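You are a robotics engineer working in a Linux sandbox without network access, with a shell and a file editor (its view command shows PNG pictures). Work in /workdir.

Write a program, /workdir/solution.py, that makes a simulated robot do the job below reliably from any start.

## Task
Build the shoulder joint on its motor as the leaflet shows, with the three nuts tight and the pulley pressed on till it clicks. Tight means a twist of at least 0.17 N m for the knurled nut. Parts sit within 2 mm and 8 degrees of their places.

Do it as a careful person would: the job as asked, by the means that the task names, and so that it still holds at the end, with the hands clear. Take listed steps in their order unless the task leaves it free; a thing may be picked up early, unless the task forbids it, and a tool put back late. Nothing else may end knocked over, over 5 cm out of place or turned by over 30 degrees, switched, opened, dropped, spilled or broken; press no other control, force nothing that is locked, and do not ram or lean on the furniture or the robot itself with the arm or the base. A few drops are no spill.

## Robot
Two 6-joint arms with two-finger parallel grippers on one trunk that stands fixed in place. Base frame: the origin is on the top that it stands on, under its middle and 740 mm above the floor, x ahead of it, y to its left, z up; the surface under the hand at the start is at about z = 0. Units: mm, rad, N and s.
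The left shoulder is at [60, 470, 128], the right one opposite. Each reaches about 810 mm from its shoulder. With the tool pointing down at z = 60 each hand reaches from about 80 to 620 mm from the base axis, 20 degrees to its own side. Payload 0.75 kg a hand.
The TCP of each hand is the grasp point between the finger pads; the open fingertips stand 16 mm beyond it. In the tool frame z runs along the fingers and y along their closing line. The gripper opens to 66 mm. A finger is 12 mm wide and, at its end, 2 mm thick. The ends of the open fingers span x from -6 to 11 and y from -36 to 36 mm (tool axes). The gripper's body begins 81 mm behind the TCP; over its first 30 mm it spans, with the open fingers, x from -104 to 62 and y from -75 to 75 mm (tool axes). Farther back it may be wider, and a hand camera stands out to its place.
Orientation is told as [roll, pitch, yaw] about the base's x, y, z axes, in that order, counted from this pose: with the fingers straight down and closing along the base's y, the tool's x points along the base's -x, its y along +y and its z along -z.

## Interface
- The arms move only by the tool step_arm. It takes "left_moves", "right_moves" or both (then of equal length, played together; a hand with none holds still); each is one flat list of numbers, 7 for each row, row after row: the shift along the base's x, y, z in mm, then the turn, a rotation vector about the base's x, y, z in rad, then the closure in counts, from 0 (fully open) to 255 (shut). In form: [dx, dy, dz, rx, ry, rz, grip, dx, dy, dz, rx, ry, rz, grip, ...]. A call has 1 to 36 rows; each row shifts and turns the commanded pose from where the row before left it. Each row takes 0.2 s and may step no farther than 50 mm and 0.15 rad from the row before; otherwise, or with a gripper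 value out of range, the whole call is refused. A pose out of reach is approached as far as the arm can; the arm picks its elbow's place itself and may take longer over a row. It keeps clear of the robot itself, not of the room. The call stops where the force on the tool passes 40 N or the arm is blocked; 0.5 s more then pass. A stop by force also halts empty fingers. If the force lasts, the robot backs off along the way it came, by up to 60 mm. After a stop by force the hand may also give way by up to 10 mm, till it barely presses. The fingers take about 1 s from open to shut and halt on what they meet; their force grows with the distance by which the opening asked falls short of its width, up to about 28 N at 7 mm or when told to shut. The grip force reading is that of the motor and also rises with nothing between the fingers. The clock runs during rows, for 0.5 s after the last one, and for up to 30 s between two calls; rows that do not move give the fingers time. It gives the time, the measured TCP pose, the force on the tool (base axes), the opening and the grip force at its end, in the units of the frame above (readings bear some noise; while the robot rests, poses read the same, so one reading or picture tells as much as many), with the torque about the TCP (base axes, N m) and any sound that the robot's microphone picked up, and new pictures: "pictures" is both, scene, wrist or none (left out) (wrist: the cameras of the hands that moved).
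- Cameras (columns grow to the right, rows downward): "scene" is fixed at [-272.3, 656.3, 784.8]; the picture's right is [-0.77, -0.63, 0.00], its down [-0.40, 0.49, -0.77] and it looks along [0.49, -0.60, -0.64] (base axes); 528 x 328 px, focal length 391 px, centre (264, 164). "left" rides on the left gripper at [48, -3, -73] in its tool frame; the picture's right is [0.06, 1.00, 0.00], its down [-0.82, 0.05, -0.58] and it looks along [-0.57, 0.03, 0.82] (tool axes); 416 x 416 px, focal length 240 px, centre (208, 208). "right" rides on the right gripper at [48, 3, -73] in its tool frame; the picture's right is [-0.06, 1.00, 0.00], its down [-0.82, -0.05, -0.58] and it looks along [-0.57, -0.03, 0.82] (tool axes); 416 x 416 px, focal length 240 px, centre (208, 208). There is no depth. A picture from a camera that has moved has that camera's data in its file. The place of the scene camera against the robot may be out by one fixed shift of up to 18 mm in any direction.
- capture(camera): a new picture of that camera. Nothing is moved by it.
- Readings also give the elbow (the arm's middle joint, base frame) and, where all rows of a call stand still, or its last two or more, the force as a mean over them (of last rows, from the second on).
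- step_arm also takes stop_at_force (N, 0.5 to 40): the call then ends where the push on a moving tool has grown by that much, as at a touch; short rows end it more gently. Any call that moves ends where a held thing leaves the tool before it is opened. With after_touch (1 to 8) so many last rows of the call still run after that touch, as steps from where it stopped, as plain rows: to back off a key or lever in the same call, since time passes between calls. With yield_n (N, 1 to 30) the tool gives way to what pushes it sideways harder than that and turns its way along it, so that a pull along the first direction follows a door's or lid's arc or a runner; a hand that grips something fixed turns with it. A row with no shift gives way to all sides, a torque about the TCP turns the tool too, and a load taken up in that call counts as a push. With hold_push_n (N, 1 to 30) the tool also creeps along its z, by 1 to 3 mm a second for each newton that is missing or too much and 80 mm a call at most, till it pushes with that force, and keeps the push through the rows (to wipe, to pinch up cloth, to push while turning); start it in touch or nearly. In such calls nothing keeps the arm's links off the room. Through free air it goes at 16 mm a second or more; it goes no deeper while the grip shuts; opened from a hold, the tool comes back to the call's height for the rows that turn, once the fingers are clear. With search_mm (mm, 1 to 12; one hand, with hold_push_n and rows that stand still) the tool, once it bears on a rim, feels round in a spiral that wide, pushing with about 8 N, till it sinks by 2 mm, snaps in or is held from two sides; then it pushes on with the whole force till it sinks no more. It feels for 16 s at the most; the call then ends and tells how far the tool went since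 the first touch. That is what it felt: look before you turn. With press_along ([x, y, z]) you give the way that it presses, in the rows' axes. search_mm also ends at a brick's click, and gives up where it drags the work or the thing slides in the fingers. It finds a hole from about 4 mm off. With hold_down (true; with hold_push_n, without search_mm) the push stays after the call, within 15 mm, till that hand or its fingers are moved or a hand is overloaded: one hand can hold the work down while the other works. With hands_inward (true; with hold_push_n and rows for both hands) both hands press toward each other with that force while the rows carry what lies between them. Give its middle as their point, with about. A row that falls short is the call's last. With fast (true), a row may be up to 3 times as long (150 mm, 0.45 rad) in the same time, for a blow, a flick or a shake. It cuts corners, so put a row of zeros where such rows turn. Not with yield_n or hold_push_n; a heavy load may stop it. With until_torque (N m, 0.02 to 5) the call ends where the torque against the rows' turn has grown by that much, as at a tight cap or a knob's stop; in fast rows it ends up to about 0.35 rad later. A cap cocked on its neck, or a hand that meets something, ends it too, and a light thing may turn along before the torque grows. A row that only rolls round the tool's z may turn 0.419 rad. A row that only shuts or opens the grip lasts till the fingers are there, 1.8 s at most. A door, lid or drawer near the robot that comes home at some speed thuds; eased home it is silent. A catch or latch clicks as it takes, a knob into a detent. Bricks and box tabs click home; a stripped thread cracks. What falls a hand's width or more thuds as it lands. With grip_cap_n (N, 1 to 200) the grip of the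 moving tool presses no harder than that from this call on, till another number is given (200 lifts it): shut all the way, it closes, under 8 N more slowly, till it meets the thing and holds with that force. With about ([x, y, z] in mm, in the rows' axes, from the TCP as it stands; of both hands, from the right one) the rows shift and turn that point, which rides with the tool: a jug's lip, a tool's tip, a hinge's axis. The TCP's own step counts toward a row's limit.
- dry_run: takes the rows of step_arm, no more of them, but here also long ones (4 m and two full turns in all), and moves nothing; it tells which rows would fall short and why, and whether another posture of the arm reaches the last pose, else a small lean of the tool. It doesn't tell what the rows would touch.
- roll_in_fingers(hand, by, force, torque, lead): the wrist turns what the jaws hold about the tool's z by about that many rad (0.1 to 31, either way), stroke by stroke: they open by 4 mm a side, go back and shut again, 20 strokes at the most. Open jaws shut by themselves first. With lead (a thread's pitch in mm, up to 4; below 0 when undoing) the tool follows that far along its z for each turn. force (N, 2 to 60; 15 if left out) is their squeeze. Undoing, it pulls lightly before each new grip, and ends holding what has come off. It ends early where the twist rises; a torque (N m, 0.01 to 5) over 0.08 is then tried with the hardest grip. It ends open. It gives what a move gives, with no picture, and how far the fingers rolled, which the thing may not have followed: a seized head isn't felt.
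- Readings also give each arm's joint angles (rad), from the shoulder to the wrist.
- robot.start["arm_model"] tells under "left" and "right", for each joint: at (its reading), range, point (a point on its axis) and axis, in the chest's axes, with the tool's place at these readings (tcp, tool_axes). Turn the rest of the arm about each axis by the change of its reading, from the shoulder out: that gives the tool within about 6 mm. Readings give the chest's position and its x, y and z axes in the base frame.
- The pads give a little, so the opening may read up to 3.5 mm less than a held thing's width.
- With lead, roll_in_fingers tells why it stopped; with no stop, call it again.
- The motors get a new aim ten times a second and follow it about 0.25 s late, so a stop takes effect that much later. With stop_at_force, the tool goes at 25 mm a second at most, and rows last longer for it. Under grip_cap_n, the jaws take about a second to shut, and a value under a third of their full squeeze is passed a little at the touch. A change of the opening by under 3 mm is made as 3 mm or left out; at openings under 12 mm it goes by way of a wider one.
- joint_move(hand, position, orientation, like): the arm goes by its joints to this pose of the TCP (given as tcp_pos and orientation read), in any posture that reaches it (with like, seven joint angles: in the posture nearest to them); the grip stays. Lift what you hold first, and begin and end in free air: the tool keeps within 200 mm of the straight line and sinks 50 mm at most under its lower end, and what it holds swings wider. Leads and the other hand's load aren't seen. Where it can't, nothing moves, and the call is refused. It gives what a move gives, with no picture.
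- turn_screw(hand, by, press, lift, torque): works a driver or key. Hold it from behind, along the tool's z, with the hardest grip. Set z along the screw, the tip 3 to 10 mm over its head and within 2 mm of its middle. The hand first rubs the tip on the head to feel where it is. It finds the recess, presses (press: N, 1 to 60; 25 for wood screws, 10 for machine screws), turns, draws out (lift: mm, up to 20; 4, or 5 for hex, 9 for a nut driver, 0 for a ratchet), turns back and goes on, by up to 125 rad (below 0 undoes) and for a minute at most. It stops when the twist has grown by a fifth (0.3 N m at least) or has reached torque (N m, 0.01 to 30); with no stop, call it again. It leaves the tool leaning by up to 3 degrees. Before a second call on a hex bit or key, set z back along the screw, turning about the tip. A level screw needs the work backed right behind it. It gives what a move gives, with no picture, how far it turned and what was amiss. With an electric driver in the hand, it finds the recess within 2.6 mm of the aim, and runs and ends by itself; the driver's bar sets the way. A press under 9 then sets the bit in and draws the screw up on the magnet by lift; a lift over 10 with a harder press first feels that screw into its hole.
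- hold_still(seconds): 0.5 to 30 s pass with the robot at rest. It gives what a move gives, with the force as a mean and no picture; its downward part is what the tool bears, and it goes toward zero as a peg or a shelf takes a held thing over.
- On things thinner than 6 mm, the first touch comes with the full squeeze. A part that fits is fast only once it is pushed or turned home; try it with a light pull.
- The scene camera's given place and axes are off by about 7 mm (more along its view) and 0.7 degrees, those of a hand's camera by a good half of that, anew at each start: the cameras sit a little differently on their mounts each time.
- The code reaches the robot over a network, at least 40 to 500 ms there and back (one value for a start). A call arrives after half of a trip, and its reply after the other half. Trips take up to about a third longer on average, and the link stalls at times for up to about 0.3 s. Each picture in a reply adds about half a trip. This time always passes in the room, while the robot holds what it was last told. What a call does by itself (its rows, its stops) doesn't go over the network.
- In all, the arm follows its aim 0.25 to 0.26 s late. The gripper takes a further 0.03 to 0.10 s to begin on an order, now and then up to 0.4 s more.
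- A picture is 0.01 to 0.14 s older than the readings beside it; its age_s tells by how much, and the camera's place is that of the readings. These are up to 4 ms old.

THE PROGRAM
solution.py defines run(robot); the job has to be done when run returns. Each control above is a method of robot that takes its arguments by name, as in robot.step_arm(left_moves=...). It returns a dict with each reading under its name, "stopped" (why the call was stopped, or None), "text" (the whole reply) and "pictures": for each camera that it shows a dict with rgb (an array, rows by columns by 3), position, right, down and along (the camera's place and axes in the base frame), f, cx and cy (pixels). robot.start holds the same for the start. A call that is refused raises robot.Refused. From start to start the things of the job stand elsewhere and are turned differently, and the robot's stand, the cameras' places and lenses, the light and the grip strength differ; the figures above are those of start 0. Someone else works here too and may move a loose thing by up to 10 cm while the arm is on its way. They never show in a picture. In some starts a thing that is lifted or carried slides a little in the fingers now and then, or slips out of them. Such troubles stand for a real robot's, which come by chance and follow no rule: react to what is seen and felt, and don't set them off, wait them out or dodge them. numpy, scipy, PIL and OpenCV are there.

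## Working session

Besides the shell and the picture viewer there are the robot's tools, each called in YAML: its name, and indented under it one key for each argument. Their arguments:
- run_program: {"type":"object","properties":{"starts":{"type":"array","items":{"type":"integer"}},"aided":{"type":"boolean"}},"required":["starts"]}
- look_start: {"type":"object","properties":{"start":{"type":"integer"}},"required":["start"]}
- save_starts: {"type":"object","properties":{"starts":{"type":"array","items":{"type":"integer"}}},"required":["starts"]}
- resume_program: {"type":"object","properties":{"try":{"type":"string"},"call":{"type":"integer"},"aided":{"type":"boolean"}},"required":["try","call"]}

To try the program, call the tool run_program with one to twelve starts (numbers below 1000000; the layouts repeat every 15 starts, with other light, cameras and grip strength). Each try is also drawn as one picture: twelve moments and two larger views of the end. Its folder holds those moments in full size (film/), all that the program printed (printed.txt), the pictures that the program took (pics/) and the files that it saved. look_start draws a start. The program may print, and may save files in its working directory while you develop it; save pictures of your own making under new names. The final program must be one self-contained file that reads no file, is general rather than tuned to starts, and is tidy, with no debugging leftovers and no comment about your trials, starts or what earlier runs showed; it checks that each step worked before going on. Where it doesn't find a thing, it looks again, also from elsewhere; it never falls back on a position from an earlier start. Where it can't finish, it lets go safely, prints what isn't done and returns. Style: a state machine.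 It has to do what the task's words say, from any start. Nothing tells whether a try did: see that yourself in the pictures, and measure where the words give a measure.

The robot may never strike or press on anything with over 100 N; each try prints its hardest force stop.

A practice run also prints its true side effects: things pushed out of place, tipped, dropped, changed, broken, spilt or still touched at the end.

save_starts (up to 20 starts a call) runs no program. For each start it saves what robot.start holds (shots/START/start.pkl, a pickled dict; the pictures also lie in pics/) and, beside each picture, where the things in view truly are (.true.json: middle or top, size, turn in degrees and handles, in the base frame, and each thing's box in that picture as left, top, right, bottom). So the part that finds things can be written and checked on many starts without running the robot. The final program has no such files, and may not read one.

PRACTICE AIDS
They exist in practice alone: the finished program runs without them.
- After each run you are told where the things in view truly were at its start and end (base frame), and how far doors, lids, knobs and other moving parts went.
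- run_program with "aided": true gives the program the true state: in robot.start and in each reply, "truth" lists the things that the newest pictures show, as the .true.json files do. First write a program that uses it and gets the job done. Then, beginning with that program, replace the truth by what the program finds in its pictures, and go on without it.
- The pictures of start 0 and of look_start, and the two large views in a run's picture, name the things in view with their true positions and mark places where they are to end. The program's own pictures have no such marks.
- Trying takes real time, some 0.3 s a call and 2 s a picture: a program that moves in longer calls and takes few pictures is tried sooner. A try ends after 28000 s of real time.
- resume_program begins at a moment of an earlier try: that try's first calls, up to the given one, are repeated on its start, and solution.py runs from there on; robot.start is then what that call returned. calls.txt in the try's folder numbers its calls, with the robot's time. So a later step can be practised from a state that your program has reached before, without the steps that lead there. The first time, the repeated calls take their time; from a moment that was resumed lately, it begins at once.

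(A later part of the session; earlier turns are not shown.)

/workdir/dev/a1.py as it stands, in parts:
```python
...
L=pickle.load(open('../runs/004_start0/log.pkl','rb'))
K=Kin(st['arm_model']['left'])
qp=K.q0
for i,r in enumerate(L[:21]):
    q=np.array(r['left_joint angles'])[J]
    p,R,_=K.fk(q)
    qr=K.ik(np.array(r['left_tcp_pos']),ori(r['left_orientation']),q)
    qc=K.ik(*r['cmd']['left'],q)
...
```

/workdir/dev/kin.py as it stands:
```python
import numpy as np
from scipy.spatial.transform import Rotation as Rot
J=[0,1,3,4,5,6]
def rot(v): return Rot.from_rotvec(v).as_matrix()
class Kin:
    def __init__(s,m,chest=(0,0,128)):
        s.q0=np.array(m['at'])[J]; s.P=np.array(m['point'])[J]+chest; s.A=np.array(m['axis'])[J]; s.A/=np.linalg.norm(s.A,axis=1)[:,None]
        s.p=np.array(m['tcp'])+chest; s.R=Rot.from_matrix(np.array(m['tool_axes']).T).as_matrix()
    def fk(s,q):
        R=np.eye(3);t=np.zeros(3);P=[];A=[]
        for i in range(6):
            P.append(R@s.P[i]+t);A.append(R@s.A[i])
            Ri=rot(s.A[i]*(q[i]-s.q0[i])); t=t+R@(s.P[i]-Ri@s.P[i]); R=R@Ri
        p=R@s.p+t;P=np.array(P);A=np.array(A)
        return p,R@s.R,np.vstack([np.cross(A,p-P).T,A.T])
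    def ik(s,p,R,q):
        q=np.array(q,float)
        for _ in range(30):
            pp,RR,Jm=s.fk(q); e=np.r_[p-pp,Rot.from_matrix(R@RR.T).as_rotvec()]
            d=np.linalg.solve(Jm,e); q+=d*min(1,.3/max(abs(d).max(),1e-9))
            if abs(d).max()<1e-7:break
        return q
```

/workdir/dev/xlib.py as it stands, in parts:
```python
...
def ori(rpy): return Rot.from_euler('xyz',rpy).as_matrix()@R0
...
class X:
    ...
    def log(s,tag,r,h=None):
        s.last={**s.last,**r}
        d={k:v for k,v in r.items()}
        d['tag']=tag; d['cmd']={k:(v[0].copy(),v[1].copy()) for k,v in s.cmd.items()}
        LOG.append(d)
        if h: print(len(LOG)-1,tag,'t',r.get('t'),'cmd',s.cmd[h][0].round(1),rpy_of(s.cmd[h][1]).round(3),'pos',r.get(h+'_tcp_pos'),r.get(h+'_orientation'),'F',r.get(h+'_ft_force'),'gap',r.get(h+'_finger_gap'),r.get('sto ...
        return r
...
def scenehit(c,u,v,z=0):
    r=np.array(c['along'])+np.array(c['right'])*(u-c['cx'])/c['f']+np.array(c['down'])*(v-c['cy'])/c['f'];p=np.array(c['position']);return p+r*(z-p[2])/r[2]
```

run_program:
  starts: [0,8,4]
  aided: true

```text
start 0: the program ran to its end; ended at 174 s after 111 calls; force stops 0; side effects: none; picture: runs/005_start0/film.png
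truly, at the start (base frame, mm): shoulder motor middle [174.0, -16.0, 43.0], turned -85.0 degrees; brass roller middle [-9.0, 258.0, 19.0], turned -76.0 degrees; brass roller middle [4.0, 210.0, 19.0], turned -76.0 degrees; brass roller middle [16.0, 162.0, 19.0], turned -76.0 degrees; brass roller middle [29.0, 113.0, 19.0], turned -76.0 degrees; brass roller middle [40.0, 271.0, 19.0], turned -76.0 degrees; brass roller middle [52.0, 222.0, 19.0], turned -76.0 degrees; spacer sleeve middle [65.0, 174.0, 23.0], turned -76.0 degrees; spacer sleeve middle [77.0, 126.0, 23.0], turned -76.0 degrees; spacer sleeve middle [88.0, 283.0, 23.0], turned -76.0 degrees; nylon washer middle [126.0, 138.0, 17.0], turned -76.0 degrees; orange cam middle [286.0, 122.0, 5.0], turned -99.0 degrees; orange lobed disc middle [89.0, -174.0, 5.0], turned -96.0 degrees; blue cam middle [188.0, 218.0, 5.0], turned -83.0 degrees; blue lobed disc middle [174.0, -147.0, 5.0], turned -102.0 degrees; output hub middle [-11.0, -253.0, 27.0], turned -86.0 degrees
truly, at the end (base frame, mm): shoulder motor middle [174.0, -16.0, 43.0], turned -85.0 degrees; brass roller middle [-9.0, 258.0, 19.0], turned -76.0 degrees; brass roller middle [4.0, 210.0, 19.0], turned -76.0 degrees; brass roller middle [16.0, 162.0, 19.0], turned -76.0 degrees; brass roller middle [29.0, 113.0, 19.0], turned -76.0 degrees; brass roller middle [40.0, 271.0, 19.0], turned -76.0 degrees; brass roller middle [52.0, 222.0, 19.0], turned -76.0 degrees; spacer sleeve middle [65.0, 174.0, 23.0], turned -76.0 degrees; spacer sleeve middle [77.0, 126.0, 23.0], turned -76.0 degrees; spacer sleeve middle [88.0, 283.0, 23.0], turned -76.0 degrees; nylon washer middle [126.0, 138.0, 17.0], turned -76.0 degrees; orange cam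 middle [286.0, 122.0, 5.0], turned -99.0 degrees; orange lobed disc middle [89.0, -174.0, 5.0], turned -96.0 degrees; blue cam middle [188.0, 218.0, 5.0], turned -83.0 degrees; blue lobed disc middle [174.0, -147.0, 5.0], turned -102.0 degrees; output hub middle [-11.0, -253.0, 27.0], turned -86.0 degrees
[0.  0.  0.9] pos [227.2, -251.9, 121.9] [0.005, 0.003, 0.899] F [-1.1, -2.7, -1.4] gap 66.0 None
90 mot t 133.0 cmd [174. -46. 200.] [0.  0.  1.3] pos [174.0, -48.7, 196.9] [0.005, 0.005, 1.291] F [-2.2, -9.0, -3.2] gap 66.0 None
91 mot t 134.8 cmd [174. -16. 115.] [0.  0.  1.3] pos [174.5, -18.6, 114.7] [0.007, -0.002, 1.302] F [0.8, 0.8, 2.6] gap 66.0 None
92 mot t 138.1 cmd [174. -16. 115.] [0.  0.  0.1] pos [175.7, -19.0, 112.2] [-0.003, -0.007, 0.098] F [1.4, -0.3, 0.9] gap 66.0 None
93 mot t 140.3 cmd [174. -16. 115.] [0.  0.  0.7] pos [174.2, -19.2, 110.8] [-0.005, 0.003, 0.697] F [-1.3, -2.6, 0.9] gap 66.0 None
94 mot t 143.6 cmd [174. -16. 115.] [0.  0.  1.9] pos [171.3, -19.9, 110.9] [0.019, 0.009, 1.895] F [-1.9, -6.6, -0.6] gap 66.0 None
95 mot t 145.8 cmd [174. -16. 115.] [0.  0.  2.5] pos [170.9, -18.9, 110.4] [0.023, -0.007, 2.496] F [-2.7, -8.2, -0.9] gap 66.0 None
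96 mot t 149.1 cmd [219. -16. 115.] [0.  0.  1.3] pos [216.3, -19.8, 110.6] [0.007, 0.01, 1.307] F [-3.7, -9.6, -1.4] gap 66.0 None
97 mot t 150.7 cmd [174.  29. 115.] [0.  0.  1.3] pos [173.6, 24.9, 109.6] [0.004, 0.011, 1.305] F [-2.3, -11.1, -2.4] gap 66.0 None
98 mot t 152.4 cmd [144. -16. 115.] [0.  0.  1.3] pos [146.1, -17.1, 102.8] [0.002, 0.022, 1.302] F [3.0, 10.8, -0.6] gap 66.0 None
99 mot t 154.0 cmd [174. -61. 115.] [0.  0.  1.3] pos [173.3, -61.3, 106.9] [0.004, 0.019, 1.299] F [2.2, 9.5, -0.1] gap 66.0 None
100 mot t 155.9 cmd [174. -16. 125.] [-0.  -0.3  1.3] pos [175.9, -18.2, 114.2] [0.005, -0.281, 1.303] F [3.0, 8.0, 0.1] gap 66.0 None
101 mot t 158.1 cmd [174. -16. 125.] [0.  0.3 1.3] pos [174.2, -20.0, 120.8] [0.007, 0.304, 1.304] F [-1.8, -12.1, -1.6] gap 66.0 None
102 mot t 160.0 cmd [174. -76. 170.] [0.  0.  1.3] pos [171.3, -75.1, 160.7] [0.009, 0.019, 1.304] F [2.0, 9.4, 2.0] gap 66.0 None
103 go t 161.8 cmd [ 230. -250.  200.] [0.  0.  0.9] pos [230.2, -247.0, 197.4] [0.009, 0.003, 0.901] F [3.4, 5.5, 1.7] gap 66.0 None
104 go t 163.8 cmd [230. 130. 230.] [ 0.    0.   -1.57] pos [230.7, 133.0, 228.0] [-0.01, 0.0, -1.559] F [-4.0, 6.6, -4.4] gap 14.1 None
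105 other t 166.8 cmd [230.  10. 260.] [ 0.   -0.9   1.57] pos [232.5, 5.4, 252.9] [0.028, -0.887, 1.548] F [-4.0, -6.8, -1.8] gap 66.0 None
106 go t 170.7 cmd [230. 130. 230.] [0. 0. 0.] pos [230.8, 130.9, 229.2] [0.016, -0.01, -0.004] F [-0.1, 1.2, 0.6] gap 14.1 None
108 go t 173.4 cmd [230. 130. 230.] [ 0.   0.  -0.8] pos [229.6, 128.7, 228.9] [0.005, 0.002, -0.797] F [0.8, -3.5, 1.5] gap 14.1 None

start 8: the program ran to its end; ended at 225 s after 111 calls; force stops 0; side effects: none; picture: runs/005_start8/film.png
truly, at the start (base frame, mm): shoulder motor middle [179.0, 50.0, 43.0], turned -77.0 degrees; brass roller middle [-11.0, 329.0, 19.0], turned -84.0 degrees; brass roller middle [-6.0, 280.0, 19.0], turned -84.0 degrees; brass roller middle [-1.0, 230.0, 19.0], turned -84.0 degrees; brass roller middle [4.0, 180.0, 19.0], turned -84.0 degrees; brass roller middle [39.0, 334.0, 19.0], turned -84.0 degrees; brass roller middle [44.0, 285.0, 19.0], turned -84.0 degrees; spacer sleeve middle [49.0, 235.0, 23.0], turned -84.0 degrees; spacer sleeve middle [54.0, 185.0, 23.0], turned -84.0 degrees; spacer sleeve middle [89.0, 339.0, 23.0], turned -84.0 degrees; nylon washer middle [103.0, 190.0, 17.0], turned -84.0 degrees; orange cam middle [229.0, 187.0, 5.0], turned -106.0 degrees; orange lobed disc middle [36.0, -116.0, 5.0], turned -87.0 degrees; blue cam middle [295.0, 253.0, 5.0], turned -83.0 degrees; blue lobed disc middle [95.0, -254.0, 5.0], turned -91.0 degrees; output hub middle [166.0, -343.0, 27.0], turned -71.0 degrees
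truly, at the end (base frame, mm): shoulder motor middle [179.0, 50.0, 43.0], turned -77.0 degrees; brass roller middle [-11.0, 329.0, 19.0], turned -84.0 degrees; brass roller middle [-6.0, 280.0, 19.0], turned -84.0 degrees; brass roller middle [-1.0, 230.0, 19.0], turned -84.0 degrees; brass roller middle [4.0, 180.0, 19.0], turned -84.0 degrees; brass roller middle [39.0, 334.0, 19.0], turned -84.0 degrees; brass roller middle [44.0, 285.0, 19.0], turned -84.0 degrees; spacer sleeve middle [49.0, 235.0, 23.0], turned -84.0 degrees; spacer sleeve middle [54.0, 185.0, 23.0], turned -84.0 degrees; spacer sleeve middle [89.0, 339.0, 23.0], turned -84.0 degrees; nylon washer middle [103.0, 190.0, 17.0], turned -84.0 degrees; orange cam middle [229.0, 187.0, 5.0], turned -106.0 degrees; orange lobed disc middle [36.0, -116.0, 5.0], turned -87.0 degrees; blue cam middle [295.0, 253.0, 5.0], turned -83.0 degrees; blue lobed disc middle [95.0, -254.0, 5.0], turned -91.0 degrees; output hub middle [166.0, -343.0, 27.0], turned -71.0 degrees
.] [0.  0.  1.3] pos [179.5, 16.8, 200.1] [0.017, 0.016, 1.291] F [-4.0, -12.8, -4.7] gap 66.0 None
91 mot t 177.3 cmd [179.  50. 115.] [0.  0.  1.3] pos [182.3, 46.6, 118.1] [0.017, 0.004, 1.295] F [0.9, 0.5, 3.0] gap 66.0 None
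92 mot t 181.0 cmd [179.  50. 115.] [0.  0.  0.1] pos [181.0, 47.0, 114.0] [-0.005, -0.002, 0.1] F [-0.2, -5.1, 0.3] gap 66.0 None
93 mot t 183.8 cmd [179.  50. 115.] [0.  0.  0.7] pos [179.1, 48.0, 113.2] [0.003, 0.005, 0.693] F [-1.2, -8.2, -1.1] gap 66.0 None
94 mot t 187.6 cmd [179.  50. 115.] [0.  0.  1.9] pos [176.3, 47.8, 113.3] [0.033, 0.007, 1.901] F [-3.8, -14.1, -3.1] gap 66.0 None
95 mot t 190.3 cmd [179.  50. 115.] [0.  0.  2.5] pos [176.9, 47.0, 112.6] [0.042, -0.002, 2.491] F [-1.0, -6.7, -1.4] gap 66.0 None
96 mot t 194.0 cmd [224.  50. 115.] [0.  0.  1.3] pos [220.6, 47.0, 112.2] [0.018, 0.014, 1.309] F [-4.9, -14.4, -2.0] gap 66.0 None
97 mot t 196.2 cmd [179.  95. 115.] [0.  0.  1.3] pos [179.1, 91.9, 112.0] [0.014, 0.012, 1.306] F [-1.5, -6.2, 0.0] gap 66.0 None
98 mot t 198.5 cmd [149.  50. 115.] [0.  0.  1.3] pos [150.4, 49.0, 102.1] [0.012, 0.026, 1.302] F [3.6, 14.8, 0.4] gap 66.0 None
99 mot t 200.6 cmd [179.   5. 115.] [0.  0.  1.3] pos [178.4, 5.4, 106.3] [0.014, 0.025, 1.299] F [3.3, 12.3, 0.5] gap 66.0 None
100 mot t 203.0 cmd [179.  50. 125.] [-0.  -0.3  1.3] pos [180.1, 48.6, 115.1] [0.019, -0.27, 1.295] F [3.5, 11.1, 0.3] gap 66.0 None
101 mot t 205.1 cmd [179.  50. 125.] [0.  0.3 1.3] pos [176.3, 49.3, 123.5] [0.014, 0.213, 1.305] F [-2.6, -10.5, -0.5] gap 66.0 None
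   !! None ['right hand out of reach, approached as far as the arm can: row 5 (row 5: the arm is stretched; short by 0.0 mm and 0.105 rad)']
102 mot t 207.5 cmd [179. -10. 170.] [0.  0.  1.3] pos [181.7, -8.0, 163.5] [0.009, 0.014, 1.293] F [2.4, 12.5, 1.7] gap 66.0 None
103 go t 210.2 cmd [ 230. -250.  200.] [0.  0.  0.9] pos [233.0, -247.8, 206.4] [0.005, -0.009, 0.894] F [2.8, 4.9, 3.0] gap 66.0 None
104 go t 212.5 cmd [230. 130. 230.] [ 0.    0.   -1.57] pos [229.9, 131.9, 230.2] [-0.027, 0.008, -1.562] F [-2.3, 7.5, -4.6] gap 14.2 None
105 other t 215.8 cmd [230.  10. 260.] [ 0.   -0.9   1.57] pos [232.1, 7.6, 257.0] [0.026, -0.894, 1.545] F [-3.5, -7.3, -3.1] gap 66.0 None
106 go t 220.2 cmd [230. 130. 230.] [0. 0. 0.] pos [231.8, 129.9, 227.8] [0.006, 0.0, 0.002] F [2.1, -4.3, 1.4] gap 14.2 None
108 go t 223.7 cmd [230. 130. 230.] [ 0.   0.  -0.8] pos [229.1, 129.8, 228.3] [-0.011, 0.014, -0.801] F [-1.0, 0.2, -1.9] gap 14.2 None

start 4: the program ran to its end; ended at 169 s after 111 calls; force stops 0; side effects: none; picture: runs/005_start4/film.png
truly, at the start (base frame, mm): shoulder motor middle [143.0, 10.0, 43.0], turned -85.0 degrees; brass roller middle [18.0, 288.0, 19.0], turned -68.0 degrees; brass roller middle [37.0, 242.0, 19.0], turned -68.0 degrees; brass roller middle [56.0, 195.0, 19.0], turned -68.0 degrees; brass roller middle [75.0, 149.0, 19.0], turned -68.0 degrees; brass roller middle [65.0, 307.0, 19.0], turned -68.0 degrees; brass roller middle [84.0, 261.0, 19.0], turned -68.0 degrees; spacer sleeve middle [103.0, 214.0, 23.0], turned -68.0 degrees; spacer sleeve middle [122.0, 168.0, 23.0], turned -68.0 degrees; spacer sleeve middle [111.0, 326.0, 23.0], turned -68.0 degrees; nylon washer middle [168.0, 187.0,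 17.0], turned -68.0 degrees; orange cam middle [230.0, 125.0, 5.0], turned -123.0 degrees; orange lobed disc middle [7.0, -92.0, 5.0], turned -96.0 degrees; blue cam middle [237.0, 208.0, 5.0], turned -88.0 degrees; blue lobed disc middle [50.0, -260.0, 5.0], turned -90.0 degrees; output hub middle [108.0, -333.0, 27.0], turned -81.0 degrees
truly, at the end (base frame, mm): shoulder motor middle [143.0, 10.0, 43.0], turned -85.0 degrees; brass roller middle [18.0, 288.0, 19.0], turned -68.0 degrees; brass roller middle [37.0, 242.0, 19.0], turned -68.0 degrees; brass roller middle [56.0, 195.0, 19.0], turned -68.0 degrees; brass roller middle [75.0, 149.0, 19.0], turned -68.0 degrees; brass roller middle [65.0, 307.0, 19.0], turned -68.0 degrees; brass roller middle [84.0, 261.0, 19.0], turned -68.0 degrees; spacer sleeve middle [103.0, 214.0, 23.0], turned -68.0 degrees; spacer sleeve middle [122.0, 168.0, 23.0], turned -68.0 degrees; spacer sleeve middle [111.0, 326.0, 23.0], turned -68.0 degrees; nylon washer middle [168.0, 187.0, 17.0], turned -68.0 degrees; orange cam middle [230.0, 125.0, 5.0], turned -123.0 degrees; orange lobed disc middle [7.0, -92.0, 5.0], turned -96.0 degrees; blue cam middle [237.0, 208.0, 5.0], turned -88.0 degrees; blue lobed disc middle [50.0, -260.0, 5.0], turned -90.0 degrees; output hub middle [108.0, -333.0, 27.0], turned -81.0 degrees
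 230. -250.  120.] [0.  0.  0.9] pos [229.2, -253.7, 121.6] [0.011, -0.004, 0.897] F [0.0, -0.6, 0.4] gap 66.0 None
90 mot t 129.3 cmd [143. -20. 200.] [0.  0.  1.3] pos [144.4, -24.5, 195.9] [0.009, 0.014, 1.288] F [-1.7, -11.1, -4.1] gap 66.0 None
91 mot t 131.2 cmd [143.  10. 115.] [0.  0.  1.3] pos [146.8, 8.5, 115.9] [0.011, 0.002, 1.295] F [0.5, 0.3, 2.7] gap 66.0 None
92 mot t 134.4 cmd [143.  10. 115.] [0.  0.  0.1] pos [144.5, 6.8, 112.3] [-0.01, -0.005, 0.1] F [1.0, -1.4, -0.7] gap 66.0 None
93 mot t 136.6 cmd [143.  10. 115.] [0.  0.  0.7] pos [144.1, 8.1, 112.1] [-0.005, -0.002, 0.69] F [-0.1, 1.5, 0.7] gap 66.0 None
94 mot t 139.8 cmd [143.  10. 115.] [0.  0.  1.9] pos [140.7, 5.8, 111.6] [0.021, 0.007, 1.895] F [-2.0, -8.6, -1.3] gap 66.0 None
95 mot t 142.0 cmd [143.  10. 115.] [0.  0.  2.5] pos [140.4, 5.7, 111.8] [0.037, -0.002, 2.492] F [-2.6, -11.0, -1.5] gap 66.0 None
96 mot t 145.2 cmd [188.  10. 115.] [0.  0.  1.3] pos [184.4, 6.2, 111.7] [0.014, 0.011, 1.309] F [-2.6, -12.1, -1.7] gap 66.0 None
97 mot t 146.8 cmd [143.  55. 115.] [0.  0.  1.3] pos [142.8, 49.9, 109.9] [0.011, 0.012, 1.305] F [-1.4, -13.5, -2.8] gap 66.0 None
98 mot t 148.4 cmd [113.  10. 115.] [0.  0.  1.3] pos [114.6, 9.0, 102.9] [0.009, 0.023, 1.3] F [2.2, 12.8, -0.6] gap 66.0 None
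99 mot t 150.0 cmd [143. -35. 115.] [0.  0.  1.3] pos [141.7, -34.1, 107.3] [0.011, 0.019, 1.297] F [1.9, 10.6, -0.1] gap 66.0 None
100 mot t 151.8 cmd [143.  10. 125.] [-0.  -0.3  1.3] pos [144.2, 9.2, 114.9] [0.007, -0.283, 1.295] F [2.7, 11.2, 0.6] gap 66.0 None
101 mot t 154.0 cmd [143.  10. 125.] [0.  0.3 1.3] pos [140.0, 7.9, 121.7] [0.002, 0.305, 1.3] F [-3.7, -15.0, -2.3] gap 66.0 None
102 mot t 155.8 cmd [143. -50. 170.] [0.  0.  1.3] pos [138.6, -50.6, 162.1] [0.014, 0.021, 1.3] F [1.1, 10.2, 1.5] gap 66.0 None
103 go t 157.8 cmd [ 230. -250.  200.] [0.  0.  0.9] pos [227.9, -248.8, 202.2] [0.01, 0.003, 0.903] F [3.5, 6.3, 1.9] gap 66.0 None
104 go t 159.8 cmd [230. 130. 230.] [ 0.    0.   -1.57] pos [231.9, 134.0, 234.1] [-0.033, 0.013, -1.559] F [-4.2, 8.4, -4.6] gap 14.4 None
105 other t 162.7 cmd [230.  10. 260.] [ 0.   -0.9   1.57] pos [232.1, 7.8, 254.0] [0.037, -0.89, 1.54] F [-3.4, -5.2, -0.9] gap 66.0 None
106 go t 166.5 cmd [230. 130. 230.] [0. 0. 0.] pos [232.3, 130.4, 231.3] [-0.005, 0.002, -0.002] F [4.8, -6.8, 2.7] gap 14.4 None
108 go t 169.2 cmd [230. 130. 230.] [ 0.   0.  -0.8] pos [229.0, 131.4, 231.3] [-0.012, 0.012, -0.791] F [-1.7, 1.4, -2.8] gap 14.4 None
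```

```bash
cd /workdir; grep -a -A1 -m1 'text' runs/005_start0/printed.txt | cut -c1-900; cat > dev/a3.py <<'EOF'
import pickle,numpy as np,sys
from kin import *; from xlib import *
import matplotlib; matplotlib.use('Agg'); import matplotlib.pyplot as plt
np.set_printoptions(precision=1,suppress=True,linewidth=200)
fig,ax=plt.subplots(3,4,figsize=(18,12))
for k,s in enumerate((0,8,4)):
    st=pickle.load(open(f'../shots/{s}/start.pkl','rb'))
    L=pickle.load(open(f'../runs/005_start{s}/log.pkl','rb'))
    K=Kin(st['arm_model']['left'])
    S=[r for r in L if r['tag'].startswith('step')]
    q=np.array([K.ik(np.array(r['left_tcp_pos']),ori(r['left_orientation']),np.array(r['left_joint angles'])[J]) for r in S])
    qc=np.array([K.ik(*r['cmd']['left'],q[0]) for r in S])
    p=np.array([r['left_tcp_pos'] for r in S]);pc=np.array([r['cmd']['left'][0] for r in S])
    for i,c in enumerate('rgb'): ax[k,0].plot(p[:,i]-pc[0,i],c+'.-');ax[k,0].plot(pc[:,i]-pc[0,i],c+':')
    for j,(a,b) in enumerate(((0,5),(1,2),(3,4))):
        for i,c in ((a,'r'),(b,'b')): ax[k,j+1].plot(1e3*(q[:,i]-qc[0,i]),c+'.-',label=str(i));ax[k,j+1].plot(1e3*(qc[:,i]-qc[0,i]),c+':')
        ax[k,j+1].legend()
plt.tight_layout();plt.savefig('../tmp/m.png',dpi=90)
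EOF
cd dev; python3 a3.py
```

```text
{'stopped': None, 'text': 'left hand would fall short: row 2 (row 2: the arm is stretched; short by 208.0 mm and 0.0 rad; no clear posture reaches the last pose from here)', 'left hand would fall short': 'row 2 (row 2: the arm is stretched; short by 208.0 mm and 0.0 rad; no clear posture reaches the last pose from here)', 'truth': [{'name': 'shoulder motor', 'centre': [174.0, -16.0, 43.0], 'size': [136.0, 136.0, 85.0], 'yaw': -85.0, 'tilt': 0, 'foot_top_z': [0.0, 85.0]}, {'name': 'brass roller', 'centre': [-9.0, 258.0, 19.0], 'size': [13.0, 12.0, 21.0], 'yaw': -76.0, 'tilt': 0, 'foot_top_z': [8.0, 29.0]}, {'name': 'brass roller', 'centre': [4.0, 210.0, 19.0], 'size': [13.0, 12.0, 21.0], 'yaw': -76.0, 'tilt': 0, 'foot_top_z': [8.0, 29.0]}, {'name': 'brass roller', 'centre': [16.0, 162.0, 19.0], 'size': [13.0, 12.0, 21.0], 'yaw': -76.0, 'tilt': 0, 'foot_top_z': [8.0, 29.0]}, {'name': 'bras
11 step0 t 25.7 cmd [176. -16. 115.] [ 0.   0.  -1.3] pos [177.4, -13.6, 115.2] [-0.002, -0.002, -1.3] F [-0.7, 2.9, 0.9] gap 65.5 NoneTraceback (most recent call last):
  File "/workdir/dev/a3.py", line 3, in <module>
    import matplotlib; matplotlib.use('Agg'); import matplotlib.pyplot as plt
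    ^^^^^^^^^^^^^^^^^
ModuleNotFoundError: No module named 'matplotlib'
```

```bash
cd /workdir/dev; cat > plot.py <<'EOF'
import numpy as np,cv2
COL=[(200,0,0),(0,150,0),(0,0,220),(200,120,0),(150,0,150),(0,160,160),(0,0,0)]
def panel(series,title='',w=420,h=330):
    im=np.full((h,w,3),255,np.uint8)
    S=[(np.asarray(s[0],float),np.asarray(s[1],float),*s[2:]) for s in series]
    X=np.concatenate([s[0] for s in S]);Y=np.concatenate([s[1] for s in S]);ok=np.isfinite(Y)
    x0,x1,y0,y1=X.min(),X.max()+1e-9,Y[ok].min(),Y[ok].max()+1e-9
    f=lambda x,y:(int(45+(x-x0)/(x1-x0)*(w-55)),int(h-22-(y-y0)/(y1-y0)*(h-42)))
    def ticks(a,b):
        st=10**np.floor(np.log10((b-a)/4)); st*=[m for m in(1,2,5,10) if (b-a)/(st*m)<=9][0]; return np.arange(np.ceil(a/st),b/st+1e-6)*st
    for y in ticks(y0,y1): cv2.line(im,f(x0,y),f(x1,y),(220,220,220)); cv2.putText(im,'%g'%round(y,5),(2,f(x0,y)[1]+4),0,.38,(0,0,0))
    for x in ticks(x0,x1): cv2.line(im,f(x,y0),f(x,y1),(220,220,220)); cv2.putText(im,'%g'%round(x,5),(f(x,y0)[0]-8,h-6),0,.38,(0,0,0))
    for x,y,c,st in S:
        P=[f(a,b) for a,b in zip(x,y) if np.isfinite(b)]
        if '-' in st: cv2.polylines(im,[np.array(P)],False,COL[c],1,cv2.LINE_AA)
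        if '.' in st:
            for p in P: cv2.circle(im,p,2,COL[c],-1)
    cv2.putText(im,title,(50,13),0,.45,(0,0,0)); return im
def save(ps,cols,fn='/workdir/tmp/m.png'):
    ps=list(ps)
    while len(ps)%cols: ps.append(np.zeros_like(ps[0]))
    cv2.imwrite(fn,np.vstack([np.hstack(ps[i:i+cols]) for i in range(0,len(ps),cols)])[...,::-1])
EOF
cat > a3.py <<'EOF'
import pickle,numpy as np,sys
from kin import *; from xlib import *; import plot
ps=[]
for k,s in enumerate((0,8,4)):
    st=pickle.load(open(f'../shots/{s}/start.pkl','rb'))
    L=pickle.load(open(f'../runs/005_start{s}/log.pkl','rb'))
    K=Kin(st['arm_model']['left'])
    S=[r for r in L if r['tag'].startswith('step')]
    q=np.array([K.ik(np.array(r['left_tcp_pos']),ori(r['left_orientation']),np.array(r['left_joint angles'])[J]) for r in S])
    qc=np.array([K.ik(*r['cmd']['left'],q[0]) for r in S])
    p=np.array([r['left_tcp_pos'] for r in S]);pc=np.array([r['cmd']['left'][0] for r in S]);t=np.arange(len(S))
    ps.append(plot.panel([(t,p[:,i]-pc[0,i],i,'.-') for i in range(3)]+[(t,pc[:,i]-pc[0,i],i,'-') for i in range(3)],'xyz'))
    for a,b in ((0,5),(1,2),(3,4)):
        ps.append(plot.panel([(t,1e3*(q[:,i]-qc[0,i]),c,'.-') for i,c in((a,0),(b,2))]+[(t,1e3*(qc[:,i]-qc[0,i]),c,'-') for i,c in((a,0),(b,2))],f'joint {a} red, {b} blue'))
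plot.save(ps,4)
EOF
python3 a3.py
```

```text
(no output)
```

View /workdir/tmp/m.png

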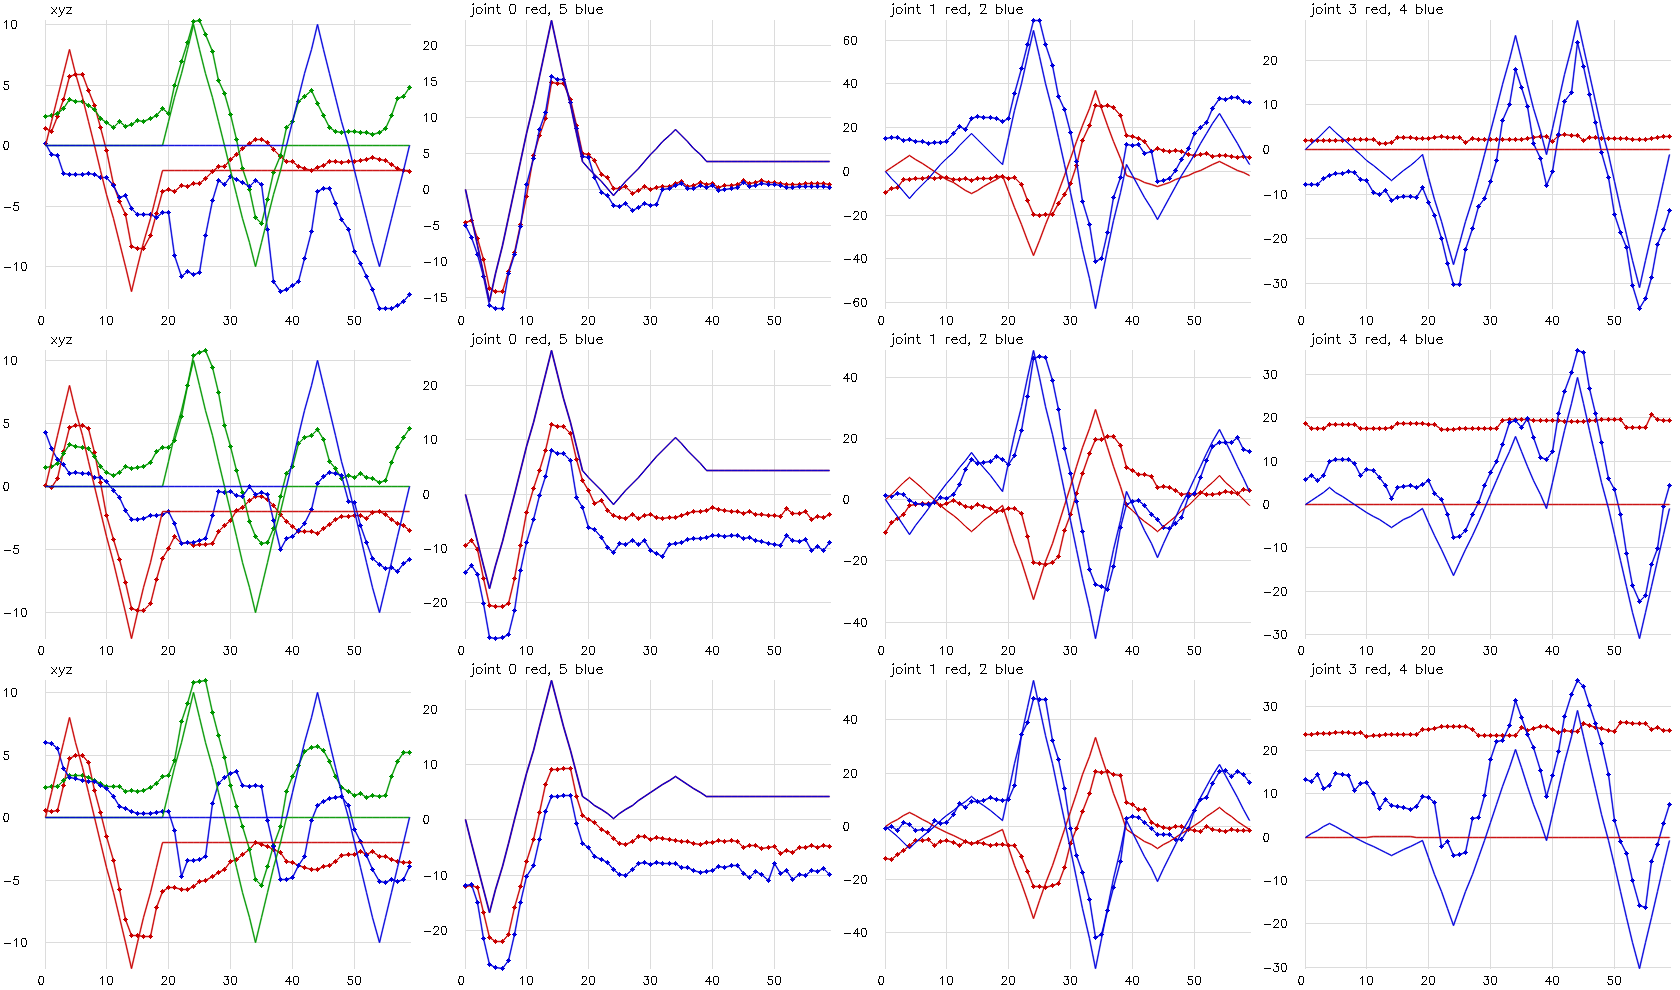

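```bash
cd /workdir/dev; cat > vis0.py <<'EOF'
import numpy as np, cv2
from scipy.spatial.transform import Rotation as Rot
def rot(v): return cv2.Rodrigues(np.asarray(v,float))[0]
def rotvec(R): return Rot.from_matrix(R).as_rotvec()
def frame(t=(0,0,0),R=None):
    T=np.eye(4);T[:3,3]=t
    if R is not None:T[:3,:3]=R
    return T
def inv(T): return frame(-T[:3,:3].T@T[:3,3],T[:3,:3].T)
def app(T,P): return np.asarray(P,float)@T[:3,:3].T+T[:3,3]
def bump(x): return frame(x[:3],rot(x[3:]))
def diff(T): return np.r_[T[:3,3],rotvec(T[:3,:3])]
def rz(a): return rot([0,0,a])
def polar(r,deg): return r*np.cos(np.radians(deg)),r*np.sin(np.radians(deg))
class Pic:
    def __init__(s,p):
        s.rgb=np.asarray(p['rgb']);s.f=p['f'];s.c=np.array([p['cx'],p['cy']])-.5
        s.T=frame(p['position'],Rot.from_matrix(np.array([p['right'],p['down'],p['along']]).T).as_matrix())
        s.im=cv2.GaussianBlur(s.rgb.astype(np.float32),(0,0),.5)
        g=s.im.mean(2); s.noise=max(.35,1.5*np.median(abs(g[:,1:]-g[:,:-1])))
        s.hidden=np.zeros(g.shape,bool)
    def proj(s,P): return P[...,:2]/P[...,2:]*s.f+s.c
    def sample(s,uv): 
        uv=uv.astype(np.float32); return cv2.remap(s.im,uv[...,0],uv[...,1],cv2.INTER_LINEAR,borderMode=cv2.BORDER_REPLICATE)
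class Shape:
    def __init__(s): s.P=np.zeros((0,3));s.D=np.zeros((0,3));s.tag=np.zeros(0,int);s.posts=[];s.sides=[]
    def curve(s,P,D,tag=0):
        s.P=np.vstack([s.P,P]);s.D=np.vstack([s.D,D/np.linalg.norm(D,axis=1)[:,None]]);s.tag=np.r_[s.tag,np.full(len(P),tag)];return s
    def ring(s,x,y,r,z,tag=0,step=.8):
        a=np.linspace(0,2*np.pi,int(2*np.pi*r/step),endpoint=False)
        return s.curve(np.c_[x+r*np.cos(a),y+r*np.sin(a),z+0*a],np.c_[-np.sin(a),np.cos(a),0*a],tag)
    def line(s,a,b,tag=0,step=.8,trim=1.):
        a=np.array(a,float);b=np.array(b,float);L=np.linalg.norm(b-a);t=np.arange(trim,L-trim+1e-6,step)/L
        return s.curve(a+t[:,None]*(b-a),np.tile(b-a,(len(t),1)),tag)
    def post(s,x,y,r,z0,z1,tag=0):
        s.posts.append((x,y,r,z0,z1));s.sides.append((x,y,r,z0,z1,tag));return s
    def blocked(s,P,eye,grow=0.):
        if not s.posts: return np.zeros(len(P),bool)
        x,y,r,z0,z1=np.array(s.posts).T; d=eye-P
        dz=d[:,2:]+1e-9; ta=(z0+.05-grow-P[:,2:])/dz;tb=(z1-.05+grow-P[:,2:])/dz
        lo=np.maximum(np.minimum(ta,tb),0);hi=np.minimum(np.maximum(ta,tb),1)
        ox=P[:,:1]-x;oy=P[:,1:2]-y; t=np.clip(-(ox*d[:,:1]+oy*d[:,1:2])/((d[:,:2]**2).sum(1)[:,None]+1e-9),lo,hi)
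        return ((lo<hi)&(np.hypot(ox+t*d[:,:1],oy+t*d[:,1:2])<r-.05+grow)).any(1)
    def edges(s,eye):
        P=[s.P];D=[s.D];G=[s.tag]
        for x,y,r,z0,z1,tag in s.sides:
            d=np.hypot(eye[0]-x,eye[1]-y)
            if d<1.5*r: continue
            z=np.arange(z0+.5,z1,.8*np.hypot(d,eye[2]-z1)/d)
            for sg in(-1,1):
                a=np.arctan2(eye[1]-y,eye[0]-x)+sg*np.arccos(r/d)
                P.append(np.c_[x+r*np.cos(a)+0*z,y+r*np.sin(a)+0*z,z]);D.append(np.tile([0,0,-sg*1.],(len(z),1)));G.append(np.full(len(z),tag))
        P=np.vstack(P);D=np.vstack(D);G=np.concatenate(G);ok=~s.blocked(P,eye)
        return P[ok],D[ok],G[ok]
def outline(pic,shape,T,others=()):
    P,D,G=shape.edges(inv(T)[:3,3]);Q=app(T,P);uv=pic.proj(Q);t=pic.proj(app(T,P+.01*D))-uv;t/=np.linalg.norm(t,axis=1)[:,None]+1e-12
    h,w=pic.hidden.shape;ok=(Q[:,2]>20)&(uv>3).all(1)&(uv[:,0]<w-4)&(uv[:,1]<h-4)
    ij=np.clip(np.round(uv).astype(int),0,[w-1,h-1]);ok&=~pic.hidden[ij[:,1],ij[:,0]]
    for o,To in others: ok&=~o.blocked(app(inv(To),Q),inv(To)[:3,3],1.)
    return P[ok],uv[ok],np.c_[t[ok,1],-t[ok,0]],G[ok]
def find_edges(pic,uv,n,sig):
    K=int(np.ceil(2.2*sig/.5))+2;s=np.arange(-K-1,K+2)*.5;t=np.c_[-n[:,1],n[:,0]]
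    prof=sum(pic.sample(uv[:,None]+s[:,None]*n[:,None]+k*t[:,None]) for k in(-1,0,1))/3
    m=np.linalg.norm(prof[:,2:]-prof[:,:-2],axis=2)/1.73;s=s[1:-1]
    a,b,c=m[:,:-2],m[:,1:-1],m[:,2:];pk=(b>=a)&(b>c);off=s[1:-1]+.25*(a-c)/np.minimum(a-2*b+c,-1e-6)
    st=b**2/(b**2+(5*pic.noise)**2)
    sc=np.where(pk,st*b**.3*np.exp(-.5*(np.clip(off,-99,99)/sig)**2),0);j=sc.argmax(1);i=np.arange(len(j))
    return np.where(pk[i,j],off[i,j],0),st[i,j]*pk[i,j]
def jac(pic,T,P,n):
    Q=app(T,P);g=pic.f*np.c_[n/Q[:,2:],-(n*Q[:,:2]).sum(1)/Q[:,2]**2]@T[:3,:3]
    return np.c_[g,np.cross(P,g)]
def fit(pic,shape,T,prior,sigma,others=(),sigs=(3,2,1.5,1,1,.8,.8)):
    W=np.diag(1/np.asarray(sigma,float)**2)
    for sig in sigs:
        P,uv,n,G=outline(pic,shape,T,others);d,w=find_edges(pic,uv,n,sig);A=jac(pic,T,P,n);x=np.zeros(6);e=diff(inv(prior)@T)
        for _ in range(4):
            ww=w/(1+((d-A@x)/(.5*sig))**2)**2
            H=A.T@(A*ww[:,None])+W;x=np.linalg.solve(H,A.T@(ww*d)-W@e)
        T=T@bump(x)
    r=d-A@x
    return T,dict(P=P,uv=uv,n=n,G=G,d=d,w=w,ww=ww,r=r,A=A,H=H,score=float((w*np.exp(-r**2/2/.6**2)).mean()))
def shift_search(pic,shape,T,reach,others=()):
    P,uv,n,G=outline(pic,shape,T,others);g=cv2.GaussianBlur(pic.im,(0,0),.7)
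    gx=cv2.Sobel(g,-1,1,0)/8;gy=cv2.Sobel(g,-1,0,1)/8;acc=np.zeros((2*reach+1,)*2,np.float32);b=np.round(np.arctan2(n[:,1],n[:,0])/(np.pi/8)).astype(int)%8
    for k in range(8):
        c,s=np.cos(k*np.pi/8),np.sin(k*np.pi/8);m=np.linalg.norm(gx*c+gy*s,axis=2);o=np.linalg.norm(gy*c-gx*s,axis=2)
        M=np.maximum(m-o,0);M=M/(M+4*pic.noise)*~pic.hidden;M=np.pad(cv2.GaussianBlur(M.astype(np.float32),(0,0),1),reach)
        for u,v in np.round(uv[b==k]).astype(int): acc+=M[v:v+2*reach+1,u:u+2*reach+1]
    v,u=np.unravel_index(acc.argmax(),acc.shape);z=app(T,P)[:,2].mean()
    return frame([(u-reach)*z/pic.f,(v-reach)*z/pic.f,0])@T
def draw(pic,info,scale=4,box=None):
    im=cv2.resize(pic.rgb,None,fx=scale,fy=scale,interpolation=cv2.INTER_CUBIC)
    for I in (info if isinstance(info,list) else [info]):
        for p,w in zip(I['uv'],I['ww']): cv2.circle(im,tuple(np.round((p+.5)*scale-.5).astype(int)),1,(int(255*(1-w)),int(255*w),0),-1)
    if box: im=im[box[1]*scale:box[3]*scale,box[0]*scale:box[2]*scale]
    return im[::-1,::-1]
def dark_mask(pic):
    g=pic.im.max(2);m=(g<.5*np.percentile(g,70)).astype(np.uint8);n,l=cv2.connectedComponents(m)
    keep=[k for k in set(l[-60:,:30].ravel())|set(l[-60:,-30:].ravel())|set(l[-5:].ravel()) if k]
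    return cv2.dilate(np.isin(l,keep).astype(np.uint8),np.ones((7,7)))>0
def motor(g=None):
    g=dict(dict(R=68,rp=35,pr=2.5,ph=21,rs=58,sr=3,sh=41,t0=46,t1=62,tw=6,xr=4,xh=21,xp=25.5),**(g or {}))
    s=Shape();s.ring(0,0,g['R'],0,1,1.2)
    tri=[(0,-g['t0'],0),(g['tw'],-g['t1'],0),(-g['tw'],-g['t1'],0)]
    s.line(tri[1],tri[0],2,trim=1.5).line(tri[2],tri[1],3).line(tri[0],tri[2],2,trim=1.5)
    for a in range(0,360,60):
        x,y=polar(g['rp'],a);s.post(x,y,g['pr'],0,g['ph']-.8,4).ring(x,y,g['pr'],0,5).ring(x,y,g['pr']-.8,g['ph'],6).ring(x,y,g['pr'],g['ph']-.8,7)
    for a in range(0,360,120):
        x,y=polar(g['rs'],a);s.post(x,y,g['sr'],0,g['sh']-.8,8).ring(x,y,g['sr'],0,9).ring(x,y,g['sr']-.8,g['sh'],10).ring(x,y,g['sr'],g['sh']-.8,11)
    s.posts.append((0,0,4,0,g['xp']))
    return s
EOF
cat > a4.py <<'EOF'
import pickle,sys
from vis0 import *
np.set_printoptions(precision=2,suppress=True,linewidth=200)
M=motor();out=[];ims=[]
for s in (0,8,4):
    L=pickle.load(open(f'../runs/005_start{s}/log.pkl','rb'))
    import json; m=json.load(open(f'../shots/{s}/pics/000_scene.true.json'))['things'][0]
    Tm=frame([*m['centre'][:2],44],rz(np.radians(m['yaw'])))
    for i,r in enumerate(L):
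        if r['tag']=='mot' or r['tag'].startswith('step'):
            h=list(r['pictures'])[0];p=Pic(r['pictures'][h]);p.hidden=dark_mask(p)
            T0=inv(p.T)@Tm;T=shift_search(p,M,T0,40)
            T,I=fit(p,M,T,T,[10,10,10,.1,.1,.1],sigs=(5,4,3,3,2,2,1.5,1,1,.8,.8))
            Tc=Tm@inv(T);out.append(dict(s=s,i=i,h=h,T=T,Tc=Tc,score=I['score']))
            if r['tag']=='mot':
                print(s,i,h,'%.2f %.2f'%(I['score'],p.noise),Tc[:3,3]-p.T[:3,3],np.degrees(rotvec(Tc[:3,:3]@p.T[:3,:3].T)))
                if i in(9,91): ims.append(draw(p,I,2,(68,0,348,280)))
pickle.dump(out,open('../tmp/fit5.pkl','wb'))
cv2.imwrite('../tmp/m.png',np.vstack([np.hstack(ims[0::2]),np.hstack(ims[1::2])])[...,::-1])
EOF
time python3 a4.py
```

```text
0 9 left 0.67 1.00 [-2.87 -2.05  3.59] [-2.24 -0.77 -2.12]
0 10 left 0.54 0.94 [-2.9  -2.2   2.73] [-2.21 -0.45 -2.43]
0 71 left 0.66 0.98 [-2.99 -6.77  3.38] [-2.17 -0.79 -2.52]
0 72 left 0.49 0.91 [-1.8  -3.68  2.1 ] [-2.39 -0.22 -1.48]
0 73 left 0.57 0.89 [-6.48 -1.09  2.59] [-2.41 -0.82 -2.1 ]
0 74 left 0.27 0.87 [-6.27 -4.98 -0.5 ] [-1.28 -0.99 -0.32]
0 75 left 0.56 0.92 [-5.13 -0.81  1.76] [-2.65 -1.41 -2.  ]
0 76 left 0.55 0.92 [-4.08 -1.55  2.42] [-2.29 -0.97 -2.1 ]
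0 77 left 0.57 0.98 [-4.6  -2.23  2.71] [-2.31 -0.53 -2.27]
0 78 left 0.58 0.97 [-5.95 -1.75  2.21] [-2.66 -1.05 -1.75]
0 79 left 0.52 0.92 [-4.58 -1.42  1.74] [-2.59 -1.43 -2.66]
0 80 left 0.62 0.98 [-4.75 -1.92  1.38] [-2.53 -0.45 -1.65]
0 81 left 0.60 0.95 [-4.51 -1.3   0.96] [-2.54 -1.33 -2.13]
0 90 right 0.78 1.03 [0.41 0.09 2.12] [-2.6  -2.01 -0.37]
0 91 right 0.65 0.95 [ 2.79 -1.66  1.02] [-2.21 -1.59  0.17]
0 92 right 0.54 0.96 [ 4.29  0.68 -0.51] [-2.99 -1.09 -0.09]
0 93 right 0.56 0.99 [ 4.21 -0.38  0.72] [-2.72 -1.12  0.  ]
0 94 right 0.68 0.96 [2.44 0.51 2.84] [-2.91 -1.72  0.13]
0 95 right 0.64 1.02 [2.6  0.11 2.35] [-2.68 -1.66  0.23]
0 96 right 0.63 0.86 [ 0.73 -0.36  1.34] [-2.63 -2.13 -0.2 ]
0 97 right 0.61 0.93 [ 3.47 -0.25  1.11] [-2.52 -1.39 -0.02]
0 98 right 0.60 0.99 [ 3.74 -1.49  1.4 ] [-2.31 -1.41  0.25]
0 99 right 0.65 0.97 [ 2.33 -0.81  1.82] [-2.57 -1.72  0.13]
0 100 right 0.56 0.97 [ 2.14 -0.85  0.98] [-2.83 -1.56  0.14]
0 101 right 0.69 0.97 [2.04 0.26 1.93] [-2.44 -1.78 -0.01]
0 102 right 0.71 0.99 [ 1.59 -0.06  2.19] [-2.65 -1.96  0.13]
8 9 left 0.70 1.05 [0.83 4.07 3.01] [ 0.58  1.78 -0.23]
8 10 left 0.59 0.98 [1.22 3.71 1.97] [0.71 1.82 0.25]
8 71 left 0.65 1.05 [ 2.85  6.75 -0.04] [0.05 1.54 0.38]
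8 72 left 0.64 0.90 [1.19 6.32 0.59] [0.13 1.48 0.41]
8 73 left 0.63 0.98 [1.94 2.86 2.96] [0.63 2.31 0.19]
8 74 left 0.61 0.97 [2.47 2.09 2.78] [0.3  2.25 0.48]
8 75 left 0.62 0.95 [0.44 4.31 1.84] [0.41 1.61 0.41]
8 76 left 0.63 0.93 [-1.17  4.82  0.99] [0.26 1.46 0.74]
8 77 left 0.59 0.93 [1.91 4.69 2.41] [0.68 2.15 0.07]
8 78 left 0.61 1.01 [1.56 4.41 1.96] [0.52 1.86 0.24]
8 79 left 0.57 1.02 [ 0.47  4.44 -0.6 ] [0.28 1.27 0.57]
8 80 left 0.68 0.95 [2.19 5.84 2.92] [ 0.03  2.13 -0.26]
8 81 left 0.66 1.05 [0.56 4.56 2.31] [0.48 1.86 0.15]
8 90 right 0.74 1.06 [-6.59  7.71  4.75] [ 1.31 -0.58  1.15]
8 91 right 0.60 1.04 [-3.39  7.54  4.39] [1.26 0.22 1.3 ]
8 92 right 0.58 1.05 [2.92 6.59 5.94] [1.21 0.39 1.13]
8 93 right 0.56 1.05 [-0.1   8.38  5.23] [1.14 0.27 1.07]
8 94 right 0.66 1.09 [-7.06  3.76  3.91] [ 1.77 -0.05  0.66]
8 95 right 0.63 1.02 [-7.73  1.84  4.75] [ 1.47 -0.06  1.21]
8 96 right 0.62 0.99 [-5.07  6.77  4.49] [ 1.41 -0.48  0.84]
8 97 right 0.64 0.97 [-4.96  8.26  4.46] [ 1.47 -0.35  1.27]
8 98 right 0.59 1.01 [-3.62  7.44  4.78] [1.24 0.49 1.32]
8 99 right 0.63 1.03 [-5.74  6.72  3.64] [ 1.47 -0.4   0.92]
8 100 right 0.57 1.06 [-3.11  5.88  6.43] [1.22 0.1  1.31]
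8 101 right 0.67 0.97 [-3.95  7.96  2.89] [1.57 0.14 1.53]
8 102 right 0.73 1.08 [-6.27  6.73  3.83] [ 1.49 -0.53  1.06]
4 9 left 0.54 2.24 [ 1.51  1.31 -0.73] [-1.71  1.16 -3.58]
4 10 left 0.44 2.18 [-0.37 -1.24 -1.05] [-1.26  1.03 -3.4 ]
4 71 left 0.60 2.07 [-1.09 -0.38 -2.6 ] [-2.16  0.86 -2.76]
4 72 left 0.48 2.03 [-2.96 -2.11 -1.63] [-1.1   0.07 -2.88]
4 73 left 0.47 2.17 [-3.45 -0.66 -0.61] [-1.48  0.54 -2.91]
4 74 left 0.48 2.13 [-2.75 -1.7   0.56] [-1.4   1.03 -3.17]
4 75 left 0.33 2.07 [-4.51 -0.33 -1.68] [-1.19  0.37 -0.21]
4 76 left 0.48 2.13 [-2.5   0.54 -2.47] [-1.93  0.63 -3.03]
4 77 left 0.44 2.23 [-1.63  0.41 -1.3 ] [-1.84  0.88 -3.22]
4 78 left 0.38 2.17 [-1.39  6.44 -1.07] [-3.93  0.82 -1.78]
4 79 left 0.25 2.24 [ 2.13 -0.9   1.86] [-0.92  1.06 -2.27]
4 80 left 0.55 2.10 [-1.86  1.73 -0.74] [-1.79  1.71 -2.94]
4 81 left 0.52 2.22 [-1.93  0.94 -2.72] [-1.82  0.51 -3.22]
4 90 right 0.64 1.23 [-6.66  0.18  0.77] [-0.52 -2.48 -0.63]
4 91 right 0.55 1.09 [-4.19  1.17  1.75] [-0.84 -1.94 -0.27]
4 92 right 0.45 1.10 [2.21 3.64 1.03] [-1.11 -1.49 -0.12]
4 93 right 0.48 1.12 [0.58 1.12 1.25] [-0.41 -1.33  0.32]
4 94 right 0.60 1.09 [-3.75 -0.2   2.96] [-1.25 -1.6   0.31]
4 95 right 0.59 1.07 [-4.01 -3.    3.35] [-1.31 -1.84  0.12]
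4 96 right 0.61 1.04 [-3.25  0.6   1.82] [-0.74 -1.67 -0.19]
4 97 right 0.55 1.03 [-3.14  0.13  1.12] [-0.23 -1.69 -0.01]
4 98 right 0.47 1.20 [-2.43 -0.92  1.19] [-0.14 -1.64  0.34]
4 99 right 0.57 1.10 [-2.96 -0.11  1.07] [-0.56 -1.75  0.15]
4 100 right 0.49 1.11 [-3.36 -0.23  1.87] [-0.55 -1.4   0.18]
4 101 right 0.59 1.12 [-2.42  0.55  1.52] [-0.5  -1.48  0.03]
4 102 right 0.61 1.23 [-3.22  0.18  1.19] [-0.55 -1.9  -0.02]
real	0m37.144s
user	0m36.097s
sys	0m1.260s
```

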